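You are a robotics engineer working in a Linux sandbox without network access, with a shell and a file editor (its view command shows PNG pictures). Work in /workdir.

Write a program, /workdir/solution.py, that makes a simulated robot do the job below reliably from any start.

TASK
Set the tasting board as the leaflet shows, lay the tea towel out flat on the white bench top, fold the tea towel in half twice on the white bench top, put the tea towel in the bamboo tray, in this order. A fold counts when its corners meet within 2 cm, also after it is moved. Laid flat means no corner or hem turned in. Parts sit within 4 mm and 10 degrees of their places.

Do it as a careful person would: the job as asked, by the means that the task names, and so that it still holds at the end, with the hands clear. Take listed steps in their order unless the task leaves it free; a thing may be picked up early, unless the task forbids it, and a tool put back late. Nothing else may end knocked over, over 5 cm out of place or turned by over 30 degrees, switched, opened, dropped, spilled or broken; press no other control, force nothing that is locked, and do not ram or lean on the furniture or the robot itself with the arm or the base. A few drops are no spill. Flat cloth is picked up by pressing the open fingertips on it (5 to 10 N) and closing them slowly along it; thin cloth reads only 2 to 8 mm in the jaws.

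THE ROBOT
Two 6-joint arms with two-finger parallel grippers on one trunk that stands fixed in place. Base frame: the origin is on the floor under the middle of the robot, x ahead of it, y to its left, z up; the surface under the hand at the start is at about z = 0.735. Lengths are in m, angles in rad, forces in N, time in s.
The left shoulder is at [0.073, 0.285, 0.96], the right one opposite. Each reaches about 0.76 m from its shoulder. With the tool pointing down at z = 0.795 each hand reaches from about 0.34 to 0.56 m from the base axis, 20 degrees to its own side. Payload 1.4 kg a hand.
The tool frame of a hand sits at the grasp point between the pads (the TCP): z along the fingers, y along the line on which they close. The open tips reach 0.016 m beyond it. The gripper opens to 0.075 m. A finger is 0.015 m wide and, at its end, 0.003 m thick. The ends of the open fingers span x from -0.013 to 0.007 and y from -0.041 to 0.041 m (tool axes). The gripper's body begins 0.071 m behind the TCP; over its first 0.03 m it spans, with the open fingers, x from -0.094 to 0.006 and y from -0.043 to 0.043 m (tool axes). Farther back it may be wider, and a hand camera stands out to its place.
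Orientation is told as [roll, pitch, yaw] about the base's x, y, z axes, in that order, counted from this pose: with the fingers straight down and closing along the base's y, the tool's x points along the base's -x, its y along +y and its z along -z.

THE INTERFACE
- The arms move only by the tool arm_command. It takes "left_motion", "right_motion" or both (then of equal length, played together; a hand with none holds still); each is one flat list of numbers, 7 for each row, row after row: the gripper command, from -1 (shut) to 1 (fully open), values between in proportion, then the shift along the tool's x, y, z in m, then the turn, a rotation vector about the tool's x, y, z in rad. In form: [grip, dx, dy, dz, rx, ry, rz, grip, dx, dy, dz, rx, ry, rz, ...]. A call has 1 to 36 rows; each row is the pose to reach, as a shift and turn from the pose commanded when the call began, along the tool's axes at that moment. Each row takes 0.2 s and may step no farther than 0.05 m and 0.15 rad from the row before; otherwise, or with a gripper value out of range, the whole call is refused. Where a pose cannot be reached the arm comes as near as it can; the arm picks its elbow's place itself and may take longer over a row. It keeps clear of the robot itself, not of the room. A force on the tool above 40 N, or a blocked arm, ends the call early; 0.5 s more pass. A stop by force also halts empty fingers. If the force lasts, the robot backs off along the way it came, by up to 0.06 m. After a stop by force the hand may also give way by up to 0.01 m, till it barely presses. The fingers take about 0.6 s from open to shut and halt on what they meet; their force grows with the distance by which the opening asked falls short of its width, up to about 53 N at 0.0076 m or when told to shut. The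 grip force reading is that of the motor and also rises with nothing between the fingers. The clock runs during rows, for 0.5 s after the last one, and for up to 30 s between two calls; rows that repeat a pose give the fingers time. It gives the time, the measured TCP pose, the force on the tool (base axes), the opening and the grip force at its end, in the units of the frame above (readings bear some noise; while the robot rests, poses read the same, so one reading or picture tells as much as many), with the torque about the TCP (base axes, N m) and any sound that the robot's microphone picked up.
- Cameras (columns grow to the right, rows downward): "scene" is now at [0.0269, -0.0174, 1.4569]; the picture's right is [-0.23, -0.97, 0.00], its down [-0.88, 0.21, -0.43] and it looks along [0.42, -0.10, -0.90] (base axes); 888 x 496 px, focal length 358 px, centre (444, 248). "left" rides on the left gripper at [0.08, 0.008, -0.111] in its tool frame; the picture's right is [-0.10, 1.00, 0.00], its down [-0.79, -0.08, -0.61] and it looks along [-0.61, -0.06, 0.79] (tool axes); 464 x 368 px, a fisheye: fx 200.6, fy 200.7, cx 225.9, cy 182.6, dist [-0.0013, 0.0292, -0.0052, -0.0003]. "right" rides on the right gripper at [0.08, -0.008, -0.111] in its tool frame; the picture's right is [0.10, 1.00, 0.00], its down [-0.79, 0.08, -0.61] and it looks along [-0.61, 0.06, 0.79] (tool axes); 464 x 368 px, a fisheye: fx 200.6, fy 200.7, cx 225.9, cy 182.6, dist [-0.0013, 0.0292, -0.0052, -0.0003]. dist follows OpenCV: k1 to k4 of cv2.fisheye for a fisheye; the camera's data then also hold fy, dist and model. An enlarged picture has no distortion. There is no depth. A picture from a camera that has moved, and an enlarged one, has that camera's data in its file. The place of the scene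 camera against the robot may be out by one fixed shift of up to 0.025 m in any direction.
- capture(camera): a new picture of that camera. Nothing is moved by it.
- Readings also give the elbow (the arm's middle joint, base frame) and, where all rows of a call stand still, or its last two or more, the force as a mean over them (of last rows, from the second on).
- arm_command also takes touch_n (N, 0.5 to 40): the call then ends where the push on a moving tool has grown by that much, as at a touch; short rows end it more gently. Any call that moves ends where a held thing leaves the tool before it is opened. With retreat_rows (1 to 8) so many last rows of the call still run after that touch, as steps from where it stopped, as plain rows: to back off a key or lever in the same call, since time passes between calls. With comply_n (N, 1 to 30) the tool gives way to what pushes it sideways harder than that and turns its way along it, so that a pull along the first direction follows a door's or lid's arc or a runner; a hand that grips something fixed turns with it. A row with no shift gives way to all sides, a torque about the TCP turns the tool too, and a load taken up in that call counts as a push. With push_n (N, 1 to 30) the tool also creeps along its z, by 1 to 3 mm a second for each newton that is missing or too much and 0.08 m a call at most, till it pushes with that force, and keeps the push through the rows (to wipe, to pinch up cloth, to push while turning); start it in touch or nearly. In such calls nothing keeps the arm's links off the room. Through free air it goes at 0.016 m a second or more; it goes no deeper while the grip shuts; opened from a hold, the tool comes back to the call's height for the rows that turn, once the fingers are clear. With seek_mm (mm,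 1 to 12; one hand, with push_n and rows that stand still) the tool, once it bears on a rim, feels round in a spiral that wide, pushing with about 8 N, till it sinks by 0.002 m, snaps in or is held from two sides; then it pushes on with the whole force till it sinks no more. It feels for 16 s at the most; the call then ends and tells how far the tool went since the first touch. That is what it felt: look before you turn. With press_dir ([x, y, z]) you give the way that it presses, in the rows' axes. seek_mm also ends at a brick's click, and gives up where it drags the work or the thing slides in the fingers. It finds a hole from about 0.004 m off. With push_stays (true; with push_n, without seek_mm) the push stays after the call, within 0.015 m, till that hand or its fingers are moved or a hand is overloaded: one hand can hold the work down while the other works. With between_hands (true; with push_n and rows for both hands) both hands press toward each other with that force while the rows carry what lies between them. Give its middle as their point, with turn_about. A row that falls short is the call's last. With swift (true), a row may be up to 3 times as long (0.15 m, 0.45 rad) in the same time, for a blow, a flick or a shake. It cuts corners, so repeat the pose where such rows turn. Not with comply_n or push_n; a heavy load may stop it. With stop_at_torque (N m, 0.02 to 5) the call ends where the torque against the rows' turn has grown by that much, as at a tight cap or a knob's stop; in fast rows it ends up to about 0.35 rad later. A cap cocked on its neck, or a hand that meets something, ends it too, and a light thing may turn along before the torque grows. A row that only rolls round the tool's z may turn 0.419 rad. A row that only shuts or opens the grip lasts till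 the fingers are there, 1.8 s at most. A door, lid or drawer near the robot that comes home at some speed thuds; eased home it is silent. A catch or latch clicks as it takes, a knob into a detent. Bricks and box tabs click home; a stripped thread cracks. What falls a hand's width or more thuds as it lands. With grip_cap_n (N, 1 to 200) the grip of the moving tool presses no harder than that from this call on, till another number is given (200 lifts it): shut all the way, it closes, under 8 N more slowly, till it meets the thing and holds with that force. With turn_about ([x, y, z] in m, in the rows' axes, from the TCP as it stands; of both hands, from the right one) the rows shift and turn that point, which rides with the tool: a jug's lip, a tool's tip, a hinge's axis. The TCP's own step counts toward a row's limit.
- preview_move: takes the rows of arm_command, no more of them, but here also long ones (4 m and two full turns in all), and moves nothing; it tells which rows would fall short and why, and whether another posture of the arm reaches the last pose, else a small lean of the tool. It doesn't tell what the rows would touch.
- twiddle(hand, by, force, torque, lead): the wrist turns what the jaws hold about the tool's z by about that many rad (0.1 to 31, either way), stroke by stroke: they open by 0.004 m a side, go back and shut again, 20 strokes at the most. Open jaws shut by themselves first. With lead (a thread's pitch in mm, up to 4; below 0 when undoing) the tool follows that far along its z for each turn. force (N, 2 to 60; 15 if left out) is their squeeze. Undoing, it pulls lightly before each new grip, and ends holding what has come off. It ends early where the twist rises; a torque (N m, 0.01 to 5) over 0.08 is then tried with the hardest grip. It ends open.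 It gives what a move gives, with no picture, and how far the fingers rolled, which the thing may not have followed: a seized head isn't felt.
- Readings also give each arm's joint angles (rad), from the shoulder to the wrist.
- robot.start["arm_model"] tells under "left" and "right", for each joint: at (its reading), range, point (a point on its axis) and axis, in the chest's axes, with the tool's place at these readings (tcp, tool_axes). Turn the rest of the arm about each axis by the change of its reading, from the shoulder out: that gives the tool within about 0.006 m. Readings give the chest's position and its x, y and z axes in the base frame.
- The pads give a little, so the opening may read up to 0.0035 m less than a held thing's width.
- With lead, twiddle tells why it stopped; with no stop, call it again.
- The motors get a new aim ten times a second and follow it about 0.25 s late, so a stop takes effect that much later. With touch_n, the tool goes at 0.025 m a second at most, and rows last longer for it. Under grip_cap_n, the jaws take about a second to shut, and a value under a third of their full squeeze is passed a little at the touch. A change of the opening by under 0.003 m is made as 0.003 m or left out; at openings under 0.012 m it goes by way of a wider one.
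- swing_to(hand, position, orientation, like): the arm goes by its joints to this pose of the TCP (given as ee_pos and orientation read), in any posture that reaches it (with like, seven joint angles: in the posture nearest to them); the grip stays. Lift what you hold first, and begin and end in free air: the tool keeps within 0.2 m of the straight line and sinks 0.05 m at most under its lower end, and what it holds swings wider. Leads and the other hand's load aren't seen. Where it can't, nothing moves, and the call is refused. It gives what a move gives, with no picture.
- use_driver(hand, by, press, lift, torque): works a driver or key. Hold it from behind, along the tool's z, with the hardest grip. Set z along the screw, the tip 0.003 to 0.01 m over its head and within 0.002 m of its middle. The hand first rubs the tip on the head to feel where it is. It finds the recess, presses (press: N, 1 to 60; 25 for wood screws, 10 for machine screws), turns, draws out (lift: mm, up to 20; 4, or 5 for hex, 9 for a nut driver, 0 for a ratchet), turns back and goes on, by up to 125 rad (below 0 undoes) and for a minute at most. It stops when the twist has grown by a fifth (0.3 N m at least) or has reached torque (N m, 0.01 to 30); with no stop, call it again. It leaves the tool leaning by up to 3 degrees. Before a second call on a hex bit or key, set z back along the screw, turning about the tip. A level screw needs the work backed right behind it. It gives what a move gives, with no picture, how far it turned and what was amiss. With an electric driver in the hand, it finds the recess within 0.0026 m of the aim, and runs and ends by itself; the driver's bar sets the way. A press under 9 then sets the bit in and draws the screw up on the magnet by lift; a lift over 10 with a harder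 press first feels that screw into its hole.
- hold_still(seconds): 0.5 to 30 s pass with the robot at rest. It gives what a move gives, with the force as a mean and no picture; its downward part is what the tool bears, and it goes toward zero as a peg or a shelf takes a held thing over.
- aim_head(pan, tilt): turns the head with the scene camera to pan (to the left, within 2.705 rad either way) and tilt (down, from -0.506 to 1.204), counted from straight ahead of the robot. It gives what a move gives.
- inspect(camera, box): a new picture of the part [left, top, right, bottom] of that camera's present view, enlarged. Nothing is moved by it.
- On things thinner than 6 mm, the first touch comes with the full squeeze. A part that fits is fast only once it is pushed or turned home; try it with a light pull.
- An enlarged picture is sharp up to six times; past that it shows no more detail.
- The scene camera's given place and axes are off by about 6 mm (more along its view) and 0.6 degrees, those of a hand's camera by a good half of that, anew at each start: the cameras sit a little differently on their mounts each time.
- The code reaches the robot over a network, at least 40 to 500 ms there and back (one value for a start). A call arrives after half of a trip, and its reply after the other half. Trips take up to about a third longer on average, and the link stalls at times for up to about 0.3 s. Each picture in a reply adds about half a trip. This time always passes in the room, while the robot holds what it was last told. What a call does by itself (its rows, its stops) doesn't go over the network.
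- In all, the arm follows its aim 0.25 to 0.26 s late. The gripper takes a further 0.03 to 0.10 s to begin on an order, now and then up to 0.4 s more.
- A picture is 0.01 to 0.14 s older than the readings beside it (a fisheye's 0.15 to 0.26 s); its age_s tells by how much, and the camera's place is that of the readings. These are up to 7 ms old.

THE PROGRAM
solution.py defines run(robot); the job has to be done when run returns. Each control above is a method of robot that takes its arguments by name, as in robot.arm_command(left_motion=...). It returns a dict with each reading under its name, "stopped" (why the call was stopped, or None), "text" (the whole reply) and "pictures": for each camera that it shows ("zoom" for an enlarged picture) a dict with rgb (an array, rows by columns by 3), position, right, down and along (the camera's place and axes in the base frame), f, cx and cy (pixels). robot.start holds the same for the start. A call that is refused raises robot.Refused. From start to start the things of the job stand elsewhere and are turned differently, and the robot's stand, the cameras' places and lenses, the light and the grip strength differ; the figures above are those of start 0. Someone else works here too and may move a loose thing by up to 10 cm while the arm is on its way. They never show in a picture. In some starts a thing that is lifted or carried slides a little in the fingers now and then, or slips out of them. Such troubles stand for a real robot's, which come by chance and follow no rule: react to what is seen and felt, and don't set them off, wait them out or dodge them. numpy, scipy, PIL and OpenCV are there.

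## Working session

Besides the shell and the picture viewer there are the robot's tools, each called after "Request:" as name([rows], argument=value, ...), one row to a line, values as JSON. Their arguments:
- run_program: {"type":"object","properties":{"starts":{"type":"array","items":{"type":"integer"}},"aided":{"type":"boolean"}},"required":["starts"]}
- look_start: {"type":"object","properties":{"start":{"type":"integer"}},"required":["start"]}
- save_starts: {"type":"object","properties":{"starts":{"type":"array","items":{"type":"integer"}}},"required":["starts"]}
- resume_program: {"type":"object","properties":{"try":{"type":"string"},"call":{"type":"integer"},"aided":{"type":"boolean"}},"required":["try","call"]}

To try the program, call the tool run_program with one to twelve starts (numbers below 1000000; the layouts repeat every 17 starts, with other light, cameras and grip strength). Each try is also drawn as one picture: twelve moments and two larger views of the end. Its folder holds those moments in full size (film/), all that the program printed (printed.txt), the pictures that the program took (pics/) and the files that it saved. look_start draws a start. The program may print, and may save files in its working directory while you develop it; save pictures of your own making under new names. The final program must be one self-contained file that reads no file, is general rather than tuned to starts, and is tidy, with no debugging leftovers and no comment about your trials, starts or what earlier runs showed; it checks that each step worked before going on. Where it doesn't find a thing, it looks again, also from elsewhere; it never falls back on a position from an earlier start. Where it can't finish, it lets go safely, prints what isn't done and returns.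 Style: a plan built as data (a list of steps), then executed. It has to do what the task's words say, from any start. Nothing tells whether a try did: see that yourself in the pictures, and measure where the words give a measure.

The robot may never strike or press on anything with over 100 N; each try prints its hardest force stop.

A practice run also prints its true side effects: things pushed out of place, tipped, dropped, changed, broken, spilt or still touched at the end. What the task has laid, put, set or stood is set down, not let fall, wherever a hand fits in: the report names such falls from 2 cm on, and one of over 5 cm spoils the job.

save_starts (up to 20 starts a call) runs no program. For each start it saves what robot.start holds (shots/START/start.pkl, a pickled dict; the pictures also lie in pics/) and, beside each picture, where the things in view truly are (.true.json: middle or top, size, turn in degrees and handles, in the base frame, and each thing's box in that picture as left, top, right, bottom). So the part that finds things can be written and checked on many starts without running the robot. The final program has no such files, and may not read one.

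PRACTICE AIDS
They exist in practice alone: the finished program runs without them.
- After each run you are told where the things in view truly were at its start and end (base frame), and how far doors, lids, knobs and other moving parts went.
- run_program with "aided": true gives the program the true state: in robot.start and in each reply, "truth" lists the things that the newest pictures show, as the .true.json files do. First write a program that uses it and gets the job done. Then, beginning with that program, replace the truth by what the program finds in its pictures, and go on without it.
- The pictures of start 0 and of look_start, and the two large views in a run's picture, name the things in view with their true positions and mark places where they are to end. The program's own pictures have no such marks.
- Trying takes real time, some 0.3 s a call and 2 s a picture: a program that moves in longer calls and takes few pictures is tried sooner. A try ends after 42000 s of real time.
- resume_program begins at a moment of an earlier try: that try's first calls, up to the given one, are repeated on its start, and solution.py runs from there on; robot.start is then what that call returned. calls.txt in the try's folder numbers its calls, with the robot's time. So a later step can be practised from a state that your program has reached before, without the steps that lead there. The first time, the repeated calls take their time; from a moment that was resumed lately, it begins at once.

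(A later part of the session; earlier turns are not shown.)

```bash
cd /workdir; cat src/h_cloth.py src/i_hands.py
```

```text
# ---------------------------------------------------------------- seeing the towel

TOWEL_SIDE = 0.292
SQUARE = np.array([[-1, -1], [1, -1], [1, 1], [-1, 1]])  # near right, far right, far left, near left

# Where the towel falls short of lying flat: the point that it should reach, the way out to there, how far that is,
# and how much of a corner's tip is missing.
Gap = namedtuple("Gap", "point way size cut")
# A point of the towel's outline, the directions of its two legs, and how much it looks like a corner of the hem.
Corner = namedtuple("Corner", "point back ahead trust index")


def cloth_points(view, bench):
    """The places on the bench that the towel covers in a picture by the scene camera."""
    chart = Chart(WORK_MIDDLE, 0.75, 0.004)
    mask = (chart.draw(view, is_cloth(view)) > 0.5) & (beyond_edge(bench, BENCH_HALF, chart.points) < 0.02)
    found = blobs(closed(opened(mask, 1), 3), 0.003 / chart.cell ** 2)
    if not found:
        raise Trouble("the tea towel isn't in view")
    return chart.points[found[0]]


def fit_line(points):
    """The middle of points, the direction of their line from the first to the last, and their spread about it."""
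    middle = points.mean(0)
    _, spread, axes = np.linalg.svd(points - middle, full_matrices=False)
    return middle, axes[0] * np.sign(axes[0] @ (points[-1] - points[0])), spread[1] / math.sqrt(len(points))


def cross(a, b):
    return a[..., 0] * b[..., 1] - a[..., 1] * b[..., 0]


class Cloth:
    """The towel in an enlarged picture, drawn from above. line: its outline, counterclockwise, 1 mm a step."""

    def __init__(self, view, points, z=BENCH_Z + 0.001):
        low, high = points.min(0), points.max(0)
        self.chart = chart = Chart((low + high) / 2, (high - low).max() / 2 + 0.04, 0.001, z)
        teal = chart.draw(view, np.maximum(view.teal, 0))
        self.mask = ndimage.binary_fill_holes(blobs(teal > 0.4 * np.median(teal[opened(teal > 0.05, 2)]), 100)[0])
        self.shade = np.log(chart.draw(view, view.light) + 0.02)
        self.depth = ndimage.distance_transform_edt(self.mask).astype(np.float32) * chart.cell
        self.area = self.mask.sum() * chart.cell ** 2
        self.middle = chart.points[self.mask].mean(0)[:2]
        line = ndimage.gaussian_filter1d(chart.place(outline(self.mask)), 1.2, axis=0, mode="wrap")
        if cv2.contourArea(line.astype(np.float32), True) < 0:
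            line = line[::-1]
        run = np.concatenate([[0], np.cumsum(norm(np.roll(line, -1, 0) - line))])
        steps = np.arange(0, run[-1], 0.001)
        self.line = np.stack([np.interp(steps, run[:-1], column, period=run[-1]) for column in line.T], 1)

    def inset(self, point, depth):
        """The nearest place to a point that lies so far inside the outline."""
        places = self.chart.points[np.abs(self.depth - depth) < self.chart.cell][:, :2]
        return places[np.argmin(norm(places - point))]

    def depth_at(self, points):
        return self.chart.read(self.depth, points)

    def edge_toward(self, point, way):
        """Where the outline is met, going this way from a point inside it."""
        points = point + np.outer(np.arange(0, TOWEL_SIDE, 0.0005), way)
        return points[np.argmax(self.depth_at(points) < 0.0005)]

    def stretch(self, first, last):
        """The outline's points from one index to another."""
        return self.line[np.arange(first, last, 1 if last > first else -1) % len(self.line)]

    def corners(self):
        """The points where the outline turns sharply outward."""
        back, ahead = (unit(np.roll(self.line, k, 0) - self.line) for k in (10, -10))
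        angles = np.arctan2(cross(ahead, back), np.sum(ahead * back, 1)) % (2 * np.pi)
        sharpest = (angles == ndimage.minimum_filter1d(angles, 25, mode="wrap")) & (angles < 2.5)
        return [max((self.corner_at(index, *legs) for legs in itertools.permutations((30, 30, 12), 2)), key=lambda c: c.trust)
                for index in np.flatnonzero(sharpest)]

    def corner_at(self, index, behind, before):
        """A hem's corner is square and sharp, has straight legs and lies flat, so that it is evenly lit."""
        a, back, bent_a = fit_line(self.stretch(index - 3, index - behind))
        b, ahead, bent_b = fit_line(self.stretch(index + 3, index + before))
        tip = self.line[index]
        angle = math.atan2(cross(ahead, back), ahead @ back)
        meeting = a + back * cross(b - a, ahead) / cross(back, ahead) if 0.3 < angle < 2.6 else tip + 0.01
        wedge = np.linspace(0.25e-3, 1e-3, 8)
        shade = self.chart.read(self.shade, tip + wedge[:, None, None] * behind * back + wedge[:, None] * before * ahead)
        flaws = np.array([(angle - np.pi / 2) / 0.2, (bent_a + bent_b) / 0.0014, norm(meeting - tip) / 0.003,
                          shade.std() / 0.06, float(behind != before)])
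        return Corner(meeting if norm(meeting - tip) < 0.004 else tip, back, ahead, 1 / (1 + flaws @ flaws / 2), index)

    def bow(self, a, b):
        """How far the outline from one corner on to another strays from the straight line between them."""
        points = self.stretch(a.index, a.index + (b.index - a.index) % len(self.line))
        return np.abs(cross(points - a.point, unit(b.point - a.point))).max()

    def edge_near(self, point, reach):
        """The outline round a point, with that point as its origin."""
        along = lifted(unit(np.roll(self.line, -3, 0) - np.roll(self.line, 3, 0)), 0.0)
        edge = Edge(lifted(self.line - point[:2], 0.0), along, np.cross(along, UP), "teal", 0.03)
        return part_of(edge, (norm(edge.points) < reach) & (np.arange(len(along)) % 3 == 0))

    def box(self):
        """The smallest rectangle round the outline: its corners, counterclockwise."""
        corners = cv2.boxPoints(cv2.minAreaRect(self.line.astype(np.float32))).astype(float)
        return corners if cv2.contourArea(corners.astype(np.float32), True) > 0 else corners[::-1]

    def quad(self):
        """The corners, counterclockwise, where the lines along the outline's four sides meet."""
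        box, lines = self.box(), []
        for a, b in zip(box, np.roll(box, -1, 0)):
            share, inset = (self.line - a) @ (b - a) / norm(b - a) ** 2, cross(unit(b - a), self.line - a)
            points = self.line[(np.abs(share - 0.5) < 0.38) & (inset < 0.03)].astype(np.float32)
            fit = cv2.fitLine(points, cv2.DIST_L1, 0, 1e-5, 1e-4)[:, 0] if len(points) > 20 else [*unit(b - a), *a]
            lines.append(np.reshape(fit, (2, 2)).astype(float))
        return np.array([p + u * cross(q - p, v) / cross(u, v) for (u, p), (v, q) in zip(np.roll(lines, 1, 0), lines)])

    def square(self, yaw, turned_in=None):
        """The corners that the towel would have if it lay flat, in the order of SQUARE for a heading near yaw.

        turned_in is the number of a side whose hem is known to be turned in."""
        points, box = self.line[::5], self.box()
        yaw += wrap(4 * (bearing(box[1] - box[0]) - yaw)) / 4

        def corners(values):
            turn, shear = yaw + 5 * values[2], 3 * values[3]
            return values[:2] + TOWEL_SIDE / 2 * SQUARE @ [heading(turn + shear), heading(turn + np.pi / 2 - shear)]

        def cost(values):
            outside = -insets(corners(values), points)
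            touch = np.exp(-(outside.max(0) / 0.004) ** 2) * (outside.argmax(0) != turned_in)
            return (np.clip(outside.max(0) / 0.004 - 0.5, 0, 3) ** 2 - touch).mean() + (values[3] / 0.05) ** 2

        starts = [np.append(box[np.argmax(box @ offset)] - offset, [0, 0]) for offset in corners(np.zeros(4))]
        fits = [minimize(cost, start, method="Nelder-Mead", options={
            "initial_simplex": start + 0.005 * np.eye(5, 4), "xatol": 2e-4, "fatol": 1e-3}) for start in starts]
        return corners(min(fits, key=lambda fit: fit.fun).x)

    def gaps(self, square):
        """The gaps at the four corners of a square, then at the middles of its sides."""
        gaps, sides = [], unit(np.roll(square, -1, 0) - square)
        for number, point in enumerate([*square, *middles_of(square)]):
            nearest, out = self.line[np.argmin(norm(self.line - point))], unit(point - square.mean(0))
            size, cut = norm(point - nearest) * (self.depth_at(point) < 0.0005), 0.0
            if number < 4:
                axes = np.array([sides[number - 1], -sides[number]])
                reached = (self.line[norm(self.line - nearest) < 0.03] @ axes.T).max(0)
                cut = self.misses([np.linalg.solve(axes, reached)])[0]
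            gaps.append(Gap(point, unit(point - nearest + 0.012 * out), size, cut))
        return gaps

    def misses(self, points):
        """How far points lie from the outline."""
        return norm(np.asarray(points)[:, None] - self.line).min(1)


def sides_of(polygon):
    return norm(np.roll(polygon, -1, 0) - polygon)


def middles_of(polygon):
    return (polygon + np.roll(polygon, -1, 0)) / 2


def insets(polygon, points):
    """How far points lie inside each side of a counterclockwise polygon."""
    return cross(unit(np.roll(polygon, -1, 0) - polygon)[:, None], points - polygon[:, None])
# ---------------------------------------------------------------- holding cloth

LAYER = 0.0018  # what a pinched layer reads in the jaws
BACK = 0.006  # how far a pinch goes back inward as it is set down
SLIP = 1.15  # how much farther the fingers turn than the towel that they press on
HOLDING_BALLS = hand_balls(0.02)

# A place to pinch: the spot between the open fingertips, the way from the inner finger to the outer one, the opening,
# what a turn from the best way costs, and how much farther inward the hand stands when it is shut.
Nip = namedtuple("Nip", "spot way opening cost slide", defaults=(0.0, 0.0))
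Pinch = namedtuple("Pinch", "ease nip tool")


def tips_at(point, R):
    """The tool's pose with the lowest edge of its fingertips at a point."""
    return Pose(np.asarray(point, float) - tips_of(Pose(np.zeros(3), R)), R)


def tips_of(pose):
    return pose([0.0065 * np.clip(-4 * pose.R[2, 0], -1, 1), 0, TIP])


def when_shut(nip, tool):
    return tool.shifted(at(-nip.slide * nip.way, 0))


def pinch_options(job, room, hand, nips):
    """The ways for a hand to pinch at one of these nips, the best first."""
    balls, options = hand_balls(nips[0].opening), []
    for nip, half, lean in itertools.product(nips, (0, np.pi), (*LEANS, 0.72, 0.8)):
        yaw = wrap(bearing(nip.way) + np.pi / 2 + half)
        tool = tips_at(at(nip.spot, BENCH_Z + 0.001), tool_axes(yaw, lean))
        reach = min(job.rig.slack(hand, tool), job.rig.slack(hand, when_shut(nip, tool)) if nip.slide else np.inf)
        reach = min(reach, job.rig.slack(hand, tool.shifted(0.05 * UP)) + 0.15) / 0.6 if reach > 0 else 0.0
        clear = room.gap(tool, balls) / 0.012 if reach > 0 else 0.0
        if clear > 0.1:
            cost = 0.4 * lean ** 2 + nip.cost + 0.12 * abs(wrap(yaw - facing_out(hand, nip.spot)))
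            cost += sum(0.3 for who, tried in job.failed
                        if who == hand and norm(tried.p - tool.p) < 0.015 and norm(rotvec(tried.R.T @ tool.R)) < 0.2)
            options.append(Pinch(min(reach, clear, 1.0) - cost, nip, tool))
    return sorted(options, key=lambda option: -option.ease)


def plan_pinches(job, nips, tray_open=False):
    """The best pinches among these nips (by hand) that leave the arms room for each other; None if there are none."""
    if not all(nips.values()):
        return None
    room, balls = Room(job.blocks(tray_open=tray_open)), hand_balls(0.05)
    options = [pinch_options(job, room, hand, each)[:24] for hand, each in nips.items()]
    best = (-np.inf, None)
    for choice in sorted(itertools.product(*options), key=lambda pinches: -sum(each.ease for each in pinches)):
        ease, pinches = sum(each.ease for each in choice), dict(zip(nips, choice))
        if ease <= best[0]:
            break
        gap = 1.0 if len(choice) == 1 else min(
            arms_gap({hand: each.tool for hand, each in pinches.items()}, balls),
            arms_gap({hand: when_shut(each.nip, each.tool) for hand, each in pinches.items()}, HOLDING_BALLS))
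        if gap > 0.004:
            best = max(best, (ease - 30 * max(0.03 - gap, 0), pinches), key=lambda option: option[0])
    return best[1]


def ease_of(pinches):
    return min(each.ease for each in pinches.values()) if pinches else -9.0


def can_pinch(job, pinches):
    """Whether the robot would bring the hands to these pinches and let them press."""
    return job.rig.can_go({hand: job.way_to(hand, each.tool) + [each.tool.shifted(by * UP) for by in (0.04, 0.0, -0.02)]
                           for hand, each in pinches.items()})


def checked_pinches(job, nips):
    """The best pinches among these nips that the robot would make; None if there are none."""
    for _ in range(4):
        pinches = plan_pinches(job, nips)
        if not pinches or can_pinch(job, pinches):
            return pinches
        alone = [hand for hand, each in pinches.items() if not can_pinch(job, {hand: each})]
        job.failed += [(hand, pinches[hand].tool) for hand in alone or pinches]
    return None


def sight_cloth(job, hand, cloth, spot, reach, shift):
    """Sets a hand right by the towel's outline round a spot, as both cameras see it."""
    view, edge, known = job.hand_view(hand), cloth.edge_near(spot, reach), upright(at(spot, cloth.chart.z))
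    hidden = job.finger_mask(hand, view) + opened((view.light < 0.3) & ~is_cloth(view), 2)
    fit = fit_pose([view], lambda eye, _: [edge], known, [*shift, 0.004, 0.004, 0.015], [0.014, 0.009, 0.005, 0.003],
                   [hidden], near=0.002)
    dbg("cloth seen", hand, (fit.pose.p - known.p) * 1e3, np.degrees(rotvec(fit.pose.R)), fit.share)
    if fit.share > 0.45:
        job.rig.register(hand, [view], fit.pose, known)


def tune(job, hand):
    """Has a hand look at the tray or the board, unless it has been set right by one of them."""
    if hand in job.sighted:
        return
    slab = min((slab for slab in (job.tray, job.board) if slab), key=lambda s: norm((s.p - shoulder(hand))[:2]))
    yaw = facing_out(hand, slab.p)
    pose = Pose(at(slab.p[:2] - 0.06 * heading(yaw), 0.87), tool_axes(yaw, 0.1))
    job.come_to({hand: drawn_in(job.rig, hand, pose, 0.4)}, 0.05)
    view = job.hand_view(hand)
    if slab is job.tray:
        job.sight_tray(hand, view)
    else:
        job.sight_board(hand, view, job.on_board())


def push_on(rig, ways, **options):
    """Moves hands through poses, going on where the robot stops because cloth has left the fingers."""
    for _ in range(4):
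        try:
            return rig.move(ways, **options)
        except Stopped as stop:
            if "left the" not in str(stop):
                raise
        hand, way = next(iter(ways.items()))
        passed = np.argmin([norm(pose.p - rig.pose(hand).p) for pose in way])
        ways = {hand: way[min(passed + 1, len(way) - 1):] for hand, way in ways.items()}
        options["pace"] = np.min(options.get("pace", 0.03))
    raise Trouble("the cloth keeps catching on the fingers")


def sweep(rig, shifts, opening, rows):
    """Opens or shuts fingers that press on the cloth while the hands shift along it."""
    starts, done = {hand: (rig.reading(hand), rig.lead(hand), rig.opening[hand]) for hand in shifts}, 0
    for _ in range(4):
        try:
            return rig.play(rig.spaced({
                hand: [(rig.ahead(hand, pose.shifted(share * at(shifts[hand], 0)), lead), width + share * (opening - width))
                       for share in np.arange(done + 1, rows + 1) / rows] for hand, (pose, lead, width) in starts.items()}))
        except Stopped as stop:
            if "left the" not in str(stop):
                raise
        share = min((rig.width(hand) - width) / (opening - width or 1.0) for hand, (_, _, width) in starts.items())
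        done = int(np.clip(share * rows, done, rows - 1))
    raise Trouble("the cloth keeps catching on the fingers")


def press_on(job, cloth, pinches, force, within, layers=1, reach=0.2):
    """Sets the fingertips down on the towel by eye, within so much of their spots, and presses."""
    rig = job.rig
    opening = max(each.nip.opening for each in pinches.values())
    job.come_to({hand: drawn_in(rig, hand, each.tool.shifted(0.035 * UP), 0.05) for hand, each in pinches.items()}, opening)
    for hand, each in pinches.items():
        sight_cloth(job, hand, cloth, each.nip.spot, reach, [0.007, 0.007, 0.003])
    push_on(rig, {hand: [each.tool.shifted(0.018 * UP)] for hand, each in pinches.items()}, pace=0.012)
    for hand, each in pinches.items():
        spot, tool, bias = each.nip.spot, each.tool.shifted(0.001 * (layers - 1) * UP), np.zeros(3)
        for _ in range(3):
            for _ in range(4):
                rig.settle(hand, tool.shifted(bias + (0.006 + 0.002 * layers) * UP))
                sight_cloth(job, hand, cloth, spot, reach, [0.005, 0.005, 0.002])
                dbg("hover", hand, (rig.pose(hand).p - tool.p - bias) * 1e3)
                if norm((rig.pose(hand).p - tool.p - bias)[:2]) < within:
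                    break
            rig.settle(hand, rig.pose(hand).at_height(tool.p[2]), sink=True, press=force)
            sunk = tool.p[2] - rig.pose(hand).p[2]
            if rig.state[hand + "_contact_force"][2] > 4:
                rig.offset[hand] = rig.offset[hand] + sunk * UP
            sight_cloth(job, hand, cloth, spot, reach, [0.005, 0.005, 0.0005])
            miss = at(rig.pose(hand).p - tool.p, 0)
            dbg("pressed", hand, sunk * 1e3, (rig.pose(hand).p - tool.p) * 1e3, rig.state[hand + "_contact_force"])
            if abs(miss[:2] @ each.nip.way) < 1.2 * within and norm(miss) < 2 * within:
                break
            bias = bias - 0.5 * miss
    dbg("TRUE", "pressed")


def pinch(job, cloth, pinches, force, within, layers=1, reach=0.2):
    """Presses the open fingertips on the towel, shuts them along it and lifts them a little."""
    rig = job.rig
    job.failed += [(hand, each.tool) for hand, each in pinches.items()]
    press_on(job, cloth, pinches, force, within, layers, reach)
    sweep(rig, {hand: -each.nip.slide * each.nip.way for hand, each in pinches.items()}, 0.0, 12)
    rig.grip(pinches, 0.0, rows=2, grip_cap_n=200)
    dbg("TRUE", "shut")
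    haul(job, {hand: [rig.pose(hand).shifted(0.015 * UP)] for hand in pinches}, pace=0.008)
    dbg("TRUE", "lifted")
    del job.failed[-len(pinches):]


def haul(job, ways, **options):
    """Moves hands that hold the towel, and checks that they still do."""
    push_on(job.rig, ways, **options)
    if min(job.rig.width(hand) for hand in ways) < 0.35 * LAYER:
        raise Trouble("the fingers don't hold the towel")


HOLDING_TRIALS = sorted((abs(tilt) + 2 * abs(turn), tilt, turn)
                        for tilt in np.arange(-4, 12) * 0.12 for turn in np.arange(-5, 6) * 0.25)


def holding_at(job, room, hand, point, R, limit=np.inf):
    """The strain and the pose of a hand with its fingertips at a point and axes as like R as the arm can have them."""
    axis, best = -at(across(heading(facing_out(hand, point))), 0), (limit, None)
    for cost, tilt, turn in HOLDING_TRIALS:
        if cost >= best[0]:
            break
        pose = tips_at(point, rot(axis * tilt) @ rot(UP * turn) @ R)
        cost += 3 * max(0.5 - job.rig.slack(hand, pose), 0)
        if cost < best[0]:
            low = (pose(HOLDING_BALLS[:, :3])[:, 2] - HOLDING_BALLS[:, 3])[HOLDING_BALLS[:, 2] < -0.04].min()
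            cost += 150 * (max(0.012 - room.gap(pose, HOLDING_BALLS), 0) + max(BENCH_Z + 0.014 - low, 0))
            best = min(best, (cost, pose), key=lambda option: option[0])
    return best


def along(job, points, axes):
    """Ways (by hand) for fingertips that go through points, with axes like these."""
    room = Room(job.blocks(tray_open=True))
    return {hand: [holding_at(job, room, hand, point, axes[hand])[1] for point in points[hand]] for hand in points}


def release(job, slides, opening):
    """Opens the fingers as they slide on, and lifts them clear."""
    rig = job.rig
    push_on(rig, {hand: [rig.pose(hand).shifted(at(slide, 0))] for hand, slide in slides.items()}, opening=opening, pace=0.008)
    rig.grip(slides, opening, rows=2)
    dbg("TRUE", "opened")
    lift_off(job, slides)


def lift_off(job, hands):
    rig = job.rig
    up = {hand: job.over(hand, rig.pose(hand), rig.pose(hand).p[2] + 0.05, 0.02) for hand in hands}
    push_on(rig, {hand: [up[hand], aside] for hand, aside in job.parted(up).items()}, pace=0.015)


def smooth_out(job, outward, opening, onward):
    """Undoes the pinches: presses them on the bench and opens the fingers as they stroke outward and draw the towel on."""
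    rig = job.rig
    down = {hand: rig.pose(hand).shifted(at(-BACK * way, BENCH_Z + 0.001 - tips_of(rig.pose(hand))[2]))
            for hand, way in outward.items()}
    rig.move({hand: [pose] for hand, pose in down.items()}, pace=0.007, then_press=5.0)
    dbg("TRUE", "down", [job.hand_view(hand) and 0 for hand in outward])
    room, balls = Room(job.blocks(tray_open=True)), hand_balls(opening)
    shifts = {hand: np.linspace((opening / 2 + BACK + 0.004) * way + onward, 0, 12) for hand, way in outward.items()}
    sweep(rig, {hand: next((by for by in each if room.gap(rig.pose(hand).shifted(at(by, 0)), balls) > 0.004), each[-1])
                for hand, each in shifts.items()}, opening, 8)
    dbg("TRUE", "opened")
    lift_off(job, outward)


def upper_side(pose):
    """The way from the lower finger of a tilted hand to the upper one."""
    return pose.R[:, 1] * np.clip(pose.R[2, 1] / 0.2, -1, 1)


def slip_out(job, hands, steps, opening):
    """Lifts the upper finger of tilted hands off the towel and draws the lower one out from under it, by these steps."""
    rig = job.rig
    push_on(rig, {hand: [rig.pose(hand).shifted(upper_side(rig.pose(hand)) * opening / 2)] for hand in hands},
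            opening=opening, pace=0.004)
    rig.grip(hands, opening, rows=3)
    dbg("TRUE", "opened")
    poses = {hand: rig.pose(hand) for hand in hands}
    push_on(rig, along(job, {hand: tips_of(pose) + np.array(steps) for hand, pose in poses.items()},
                       {hand: pose.R for hand, pose in poses.items()}), pace=0.01)
    dbg("TRUE", "out")
    lift_off(job, hands)


def slide_towel(job, cloth, layers, moves):
    """Presses the open fingertips on the towel's middle and slides it by the easiest of these turns and goals."""
    rig, room, balls, box = job.rig, Room(job.blocks(tray_open=True)), hand_balls(FULL_OPENING), cloth.box()
    middle, long = cloth.middle, np.argmax(sides_of(box))
    if cloth.depth_at(middle) < 0.03:
        middle = cloth.inset(middle, min(0.03, 0.9 * cloth.depth.max()))
    nips = [Nip(middle, heading(bearing(box[long - 3] - box[long]) + angle), FULL_OPENING, 0.3 * abs(angle))
            for angle in np.arange(-1, 3) * np.pi / 4]
    options = []
    for hand in SIDES:
        for each, (turn, goal) in itertools.product(pinch_options(job, room, hand, nips), moves):
            way = [upright(at(middle + share * (goal - cloth.middle), 0), share * SLIP * turn) @ each.tool.shifted(at(-middle, 0))
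                   for share in (0.25, 0.5, 0.75, 1.0)]
            ease = min(min(rig.slack(hand, pose) / 0.6, room.gap(pose, balls) / 0.012) for pose in way)
            options.append((min(ease, 1.0) + each.ease if ease > 0 else -np.inf, hand, each, way, turn))
    ease, hand, each, way, turn = max(options, key=lambda option: option[0], default=[-np.inf] * 5)
    if ease == -np.inf:
        raise Trouble("the towel's middle is out of reach")
    dbg("slide", hand, ease, turn, middle, way[-1].p, tool_yaw(each.tool))
    press_on(job, cloth, {hand: each}, 7.0, 0.012, layers)
    push_on(rig, {hand: [pose.at_height(rig.pose(hand).p[2]) for pose in way]}, pace=0.01, turn=0.08, press=7.0)
    dbg("TRUE", "slid", rig.state[hand + "_contact_force"])
    lift_off(job, [hand])
    job.folds = [heading(bearing(way) + turn) for way in job.folds]
```

```bash
cd /workdir; cat src/j_towel.py src/z_plan.py
```

```text
# ---------------------------------------------------------------- laying the towel out flat

INSET = 0.011  # how far inside the towel's edge the fingertips stand
CORNER_OPENING, HEM_OPENING = 0.048, 0.043
STRIP = 0.024  # how far from the hem the outer fingers stand when the towel is taken by it
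SWEEP = 0.07  # the pace at which a hanging hem meets the bench, so that it bends away behind even if it is curled
FAR_SIDE, NEAR_SIDE = 1, 3


def look_at_towel(job, layers=1):
    view = job.survey()
    points = cloth_points(view, job.bench)
    close = job.rig.zoom("scene", view, np.concatenate([points + 0.03 * way for way in (*np.eye(3), *-np.eye(3))]))
    dbg("TRUE", "look")
    return Cloth(close, points, BENCH_Z + 0.001 * layers)


def border_of(corners):
    return np.concatenate([np.linspace(a, b, 6, endpoint=False) for a, b in zip(corners, np.roll(corners, -1, 0))])


def choose_place(job):
    """The pose for the flat towel that has the most room round it and its corners in easy reach."""
    room, half = Room(job.blocks()), TOWEL_SIDE / 2
    rim = border_of(SQUARE * half)
    run_up = np.linspace([half + 0.07, -half], [half + 0.07, half], 6)

    def cost(place):
        border, corners = place(lifted(rim, 0.0)), place(lifted(SQUARE * half, 0.0))
        reach = norm((corners - [shoulder(hand) for hand in ("right", "right", "left", "left")])[:, :2])
        shortfalls = [0.08 - room.distance(border).min(), 0.04 - room.distance(place(lifted(run_up, 0.0))).min(),
                      0.06 + beyond_edge(job.bench, BENCH_HALF, corners).max(), 0.3 - corners[:, 0].min(),
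                      reach.max() - 0.52, 0.1 * abs(place.yaw)]
        return np.maximum(shortfalls, 0) ** 2 @ [1.5, 0.5, 2, 1, 1, 1]

    return min((upright([x, y, BENCH_Z], yaw) for x in np.arange(0.36, 0.52, 0.01) for y in np.arange(-0.2, 0.4, 0.015)
                for yaw in np.arange(-4, 5) * 0.1), key=cost)


def corner_nips(cloth, point, along_edge, along_side):
    """The nips with the outer finger in a corner, from the directions of the edge to be held and of the other one."""
    outer, nips, side = cloth.inset(point, INSET), [], np.sign(cross(along_edge, along_side))
    for angle in np.arange(-1, 8) * np.pi / 12 + 0.05:
        inward = heading(bearing(along_edge) + side * angle)
        if cloth.depth_at(outer + np.outer([0.5, 1], CORNER_OPENING * inward)).min() > 0.6 * INSET:
            nips.append(Nip(outer + CORNER_OPENING / 2 * inward, -inward, CORNER_OPENING, 0.9 * abs(angle - np.pi / 4),
                            CORNER_OPENING / 2))
    return nips


def pair_worth(cloth, a, b):
    """How likely two corners, b next along the outline from a, are the ends of one hem."""
    apart = norm(a.point - b.point)
    length = min(apart / TOWEL_SIDE, 1.0) if apart < 1.12 * TOWEL_SIDE else 0.3
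    return (a.trust + 0.1) * (b.trust + 0.1) * length / (1 + min(cloth.bow(a, b) / 0.04, 1.5))


def choose_corners(job, cloth, doubt):
    """Pinches at the two corners that promise to open the towel most; None if no two are in reach.

    Doubt mixes the choice up."""
    corners = [corner._replace(trust=corner.trust * math.exp(doubt * job.chance.normal())) for corner in cloth.corners()]
    pairs = sorted(itertools.permutations(corners, 2), key=lambda pair: -pair_worth(cloth, *pair))
    best = (0.0, None)
    for a, b in pairs[:14]:
        worth = pair_worth(cloth, a, b)
        if worth < best[0]:
            break
        nips = [corner_nips(cloth, a.point, a.ahead, a.back), corner_nips(cloth, b.point, b.back, b.ahead)]
        for hands, edge in ((("left", "right"), a.point - b.point), (("right", "left"), b.point - a.point)):
            turn = abs(wrap(bearing(edge) - np.pi / 2))
            pinches = plan_pinches(job, dict(zip(hands, nips))) if turn < 1.75 else None
            merit = worth * np.clip(ease_of(pinches) + 0.5 - 0.25 * turn, 0.05, 1.0)
            if pinches and merit > best[0] and can_pinch(job, pinches):
                best = (merit, pinches, a.trust, b.trust)
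    dbg("pair", best[0], *best[2:], *[(h, p.nip.spot.round(3).tolist(), round(tool_yaw(p.tool), 2), round(p.ease, 2)) for h, p in (best[1] or {}).items()])
    return best[1]


def bring_round(job, cloth):
    """Slides the towel to its place, and turns its most promising hem toward the robot."""
    pairs = list(itertools.permutations(cloth.corners(), 2))
    a, b = max(pairs, key=lambda pair: pair_worth(cloth, *pair)) if pairs else (None, None)
    turn = np.clip(wrap(job.place.yaw + np.pi / 2 - bearing(a.point - b.point)), -1.4, 1.4) if pairs else 0.0
    turn += 0.3 * job.chance.normal()
    slide_towel(job, cloth, 3, [(share * turn, job.place.p[:2]) for share in (1.0, 0.8)])


def held_edge(points):
    """The middle between the hands' points, and the way from the right one to the left one."""
    return (points["left"] + points["right"]) / 2, (points["left"] - points["right"])[:2]


def side_by_side(job, middles, edge, axes):
    """Ways for the hands that hold the ends of an edge; they turn toward parallel where they would come too close."""
    room, ways = Room(job.blocks(tray_open=True)), {hand: [] for hand in SIDES}
    toe = {hand: wrap(bearing(R[:, 1]) - bearing(edge)) for hand, R in axes.items()}
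    for middle in middles:
        trials = ({hand: holding_at(job, room, hand, middle + side / 2 * at(edge, 0), rot(-UP * share * toe[hand]) @ axes[hand])[1]
                   for hand, side in SIDES.items()} for share in (0.0, 0.25, 0.5, 0.75, 1.0))
        tried = []
        for poses in trials:
            tried.append((arms_gap(poses, HOLDING_BALLS), poses))
            if tried[-1][0] > 0.008:
                break
        for hand, pose in max(tried, key=lambda trial: trial[0])[1].items():
            ways[hand].append(pose)
    return ways


def lift_by_edge(job, pinches, high, turn):
    """Lifts the held edge till its middle is at a point, turning it on the way; gives the hands' axes there."""
    middle, edge = held_edge({hand: tips_of(job.rig.pose(hand)) for hand in SIDES})
    ways = {hand: [] for hand in SIDES}
    for share, rise in ((0.05, 0.25), (0.25, 0.6), (0.6, 0.9), (1.0, 1.0)):
        spin, point = rot(UP * turn * share), middle + (high - middle) * [share, share, rise]
        step = side_by_side(job, [point], spin @ at(edge, 0), {hand: spin @ pinches[hand].tool.R for hand in SIDES})
        ways = {hand: way + step[hand] for hand, way in ways.items()}
    haul(job, ways)
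    return {hand: way[-1].R for hand, way in ways.items()}


def hang_up(job, cloth, pinches):
    """Lifts the towel by two corners and stretches it between them over its place.

    Gives the turn that this took, and how far the hands are apart."""
    rig, place = job.rig, job.place
    pinch(job, cloth, pinches, 7.0, 0.005, reach=0.08)
    _, edge = held_edge({hand: tips_of(rig.pose(hand)) for hand in SIDES})
    turn, high = wrap(bearing(place.R[:, 1]) - bearing(edge)), at(place.p, BENCH_Z + 1.08 * TOWEL_SIDE)
    axes, apart = lift_by_edge(job, pinches, high, turn), norm(edge)
    for wanted in np.arange(apart + 0.012, 1.4 * TOWEL_SIDE, 0.02):
        haul(job, side_by_side(job, [high], wanted * place.R[:, 1], axes), pace=0.01)
        apart = norm(tips_of(rig.pose("left")) - tips_of(rig.pose("right")))
        if wanted - apart > 0.012:
            break
    dbg("TRUE", "hung", apart)
    return turn, max(apart - 0.003, 0.16)


def trail_down(job, pinches, turn, apart, goal, way, length):
    """Lays the hanging towel down, going this way, till the fingertips are at a goal with so much of it behind them."""
    room, end = Room(job.blocks()), goal[2] - BENCH_Z
    axes = {hand: rot(UP * turn) @ tool_axes(tool_yaw(pinches[hand].tool), 0.1) for hand in SIDES}
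    for run_up in length + np.arange(0.065, 0.01, -0.01):
        steps = ((run_up, length + 0.035), (run_up - 0.1, length - 0.035), (0.45 * length + 0.01, 0.45 * length + 0.01),
                 (0.04, end + 0.015), (0.0, end))
        ways = side_by_side(job, [at(goal - back * way, BENCH_Z + rise) for back, rise in steps], apart * job.place.R[:, 1], axes)
        if min(room.gap(poses[0], HOLDING_BALLS) for poses in ways.values()) > 0.012:
            break
    haul(job, {hand: poses[:1] for hand, poses in ways.items()}, pace=0.02)
    job.rig.grip(SIDES, 0.0, rows=5)
    dbg("TRUE", "ready", [job.rig.pose(h).R[:, 2].round(2).tolist() for h in SIDES])
    haul(job, {hand: poses[1:] for hand, poses in ways.items()}, pace=[SWEEP, 0.045, 0.035, 0.02], turn=0.25)
    dbg("TRUE", "laid")


def lay_out(job, cloth, pinches, inset):
    """Lifts the towel by two corners, so far inside them, and lays it down again with the same face up."""
    middle, edge = held_edge({hand: each.nip.spot for hand, each in pinches.items()})
    way, opening = job.place.R[:, 0] * np.sign(cross(edge, cloth.middle - middle)), pinches["left"].nip.opening
    turn, apart = hang_up(job, cloth, pinches)
    outward = {hand: (rot(UP * turn) @ at(pinches[hand].nip.way, 0))[:2] for hand in SIDES}
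    length = TOWEL_SIDE - inset - opening * np.clip(np.mean([out @ way[:2] for out in outward.values()]), 0, 1)
    goal = job.place.p + (length - TOWEL_SIDE / 2 - 0.015) * way + (inset + 0.01) * UP
    trail_down(job, pinches, turn, apart, goal, way, length)
    smooth_out(job, outward, opening, 0.015 * way[:2])


def hem_pinches(job, cloth, square):
    """Pinches at both ends of the near hem that close across it, and how far the outer fingers are from it."""
    middles, hem = middles_of(square), unit(square[3] - square[0])
    out = unit(middles[NEAR_SIDE] - middles[FAR_SIDE])
    for inset in (STRIP, STRIP + 0.014):
        spot = cloth.edge_toward(square.mean(0), out) - (inset + HEM_OPENING / 2) * out
        reach = {hand: min(norm(cloth.edge_toward(finger, side * hem) - finger)
                           for finger in spot + np.outer([-0.5, 0.5], HEM_OPENING * out)) for hand, side in SIDES.items()}
        nips = {hand: [Nip(spot + (reach[hand] - by) * side * hem, out, HEM_OPENING, 15 * (by - INSET), HEM_OPENING / 2)
                       for by in (INSET, INSET + 0.015)] for hand, side in SIDES.items()}
        pinches = checked_pinches(job, nips) if min(reach.values()) > 0.11 else None
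        if pinches:
            return pinches, inset
    return None, None


def turn_over(job, cloth, pinches, inset):
    """Lifts the towel by its near hem and lays it down the other way up, so that what was tucked under lies on top."""
    way, length = job.place.R[:, 0], TOWEL_SIDE - inset - HEM_OPENING
    near = job.place(lifted(SQUARE[[0, 3]] * TOWEL_SIDE / 2, 0.0))
    closer = np.clip(min(-0.01 - beyond_edge(job.bench, BENCH_HALF, near).max(), near[:, 0].min() - 0.255), 0, 0.06)
    goal = job.place.p + (length - TOWEL_SIDE / 2 - closer) * way + 0.009 * UP
    trail_down(job, pinches, *hang_up(job, cloth, pinches), goal, way, length)
    release(job, {hand: 0.02 * way for hand in SIDES}, 0.02)


def lies_flat(gaps, leeway):
    """Whether none of these gaps tells of a corner or a hem that is turned in."""
    return all(gap.size < 0.011 + leeway and gap.cut < 0.009 + leeway for gap in gaps)


def spread(job):
    """Lays the towel out flat: by two corners till it is open, then by a hem, over and back, till nothing is turned in."""
    job.survey()
    for hand in SIDES:
        tune(job, hand)
    job.folds, last = [], None
    for attempt in range(20):
        cloth = look_at_towel(job)
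        job.place, pinches, action = choose_place(job), None, lay_out if last is turn_over else turn_over
        if cloth.area > (0.65 if last is turn_over else 0.8) * TOWEL_SIDE ** 2:
            square = cloth.square(job.place.yaw, FAR_SIDE if last is turn_over else None)
            gaps = cloth.gaps(square)
            dbg("GAPS", last and last.__name__, *[f"{g.size * 1e3:.0f}/{g.cut * 1e3:.0f}" for g in gaps], cloth.area / TOWEL_SIDE ** 2)
            if lies_flat(gaps, min(0.0003 * attempt, 0.003)):
                return
            if max(gap.size for gap in gaps) < (0.1 if last is turn_over else 0.06):
                pinches, inset = hem_pinches(job, cloth, square)
        if not pinches:
            action, pinches, inset = lay_out, choose_corners(job, cloth, 0.1 * min(attempt, 4)), INSET
        dbg("LAY", action.__name__, inset if pinches else "bring round")
        if pinches:
            action(job, cloth, pinches, inset)
        else:
            bring_round(job, cloth)
        last = action
    raise Trouble("the towel doesn't come out flat")


def put_cloth_down(job, hands):
    """Lowers whatever these hands still hold of the towel onto the bench, and lets it go."""
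    rig = job.rig
    holding = [hand for hand in hands if rig.width(hand) > 0.35 * LAYER and rig.pose(hand).p[2] > BENCH_Z + 0.05]
    if len(holding) == 1:
        empty = OTHER[holding[0]]
        rig.grip([empty], 0.036)
        job.park([empty])
    if holding:
        tips = {hand: tips_of(rig.pose(hand)) for hand in holding}
        middle = sum(tips.values()) / len(tips)
        over = at(job.place.p + 0.05 * job.place.R[:, 0], max(middle[2], BENCH_Z + 0.1))
        down = at(job.place.p - 0.07 * job.place.R[:, 0], BENCH_Z + 0.02)
        points = {hand: [p + at(tip - middle, 0) for p in (over, (over + down) / 2, down)] for hand, tip in tips.items()}
        push_on(rig, along(job, points, {hand: tool_axes(tool_yaw(rig.pose(hand)), 0.1) for hand in holding}))
    release(job, {hand: np.zeros(2) for hand in holding or hands}, 0.036)
# ---------------------------------------------------------------- the plan

def get_ready(job):
    with contextlib.suppress(Trouble, AttributeError):
        job.rig.call("aim_head", pan=0.0, tilt=1.05)
    job.survey()


def finish(job):
    job.park()


def let_go_safely(job):
    """Sets down what the hands hold and lifts them clear."""
    rig = job.rig
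    shut = [hand for hand in SIDES if hand not in job.held and rig.opening[hand] < 0.001]
    if job.place and shut:
        put_cloth_down(job, shut)
    for hand in SIDES:
        if hand in job.held and rig.width(hand) > job.held[hand].kind.width - 0.008:
            kind, held = job.held[hand]
            now = rig.pose(hand) @ held
            spots = [p for p in free_spots(job, kind) if rig.slack(hand, tool_for(job, hand, Pose(p, now.R))) > 0.3]
            stand_on_bench(job, hand, upright(min(spots, key=lambda p: norm(p - now.p), default=at(now.p, BENCH_Z)), now.yaw))
        job.held.pop(hand, None)
        if rig.pose(hand).p[2] < 0.885:
            rig.grip([hand], min(max(rig.width(hand) + 0.01, rig.opening[hand]), FULL_OPENING))
            rig.move({hand: job.rising(hand)})


# A step is tried so many times. Where it finds the work before it undone, the plan goes back to the step named by redo.
Step = namedtuple("Step", "name action arguments tries redo", defaults=((), 3, None))
SPREAD = "lay the towel out flat"
PLAN = [
    Step("look the bench over", get_ready),
    *(Step(f"put the {seat.name} in its place", place_part, (seat,), 6) for seat in SEATS),
    Step(SPREAD, spread, tries=8),
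    Step("fold the towel in half", fold_once, redo=SPREAD),
    Step("turn the towel lengthwise", turn_lengthwise, redo=SPREAD),
    Step("fold the towel in half again", fold_again, redo=SPREAD),
    Step("turn the towel to the tray", turn_to_tray, redo=SPREAD),
    Step("put the towel in the tray", put_in_tray, tries=4, redo=SPREAD),
    Step("check the towel in the tray", check_tray),
    Step("take the hands clear", finish),
]
FRESH_STARTS = 6


def carry_out(job, step):
    for _ in range(step.tries):
        try:
            step.action(job, *step.arguments)
            return True
        except Trouble as trouble:
            print(f"{step.name}: {trouble}")
            with contextlib.suppress(Trouble):
                let_go_safely(job)
            if isinstance(trouble, Undone):
                break
    return False


def run(robot):
    job, names = Job(robot), [step.name for step in PLAN]
    number, fresh_starts = 0, FRESH_STARTS
    while number < len(PLAN):
        step = PLAN[number]
        dbg("STEP", step.name)
        if carry_out(job, step):
            number += 1
        elif step.redo and fresh_starts:
            number, fresh_starts = names.index(step.redo), fresh_starts - 1
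        else:
            print("Not done:", "; ".join(names[number:]))
            return
    print("Done.")
```

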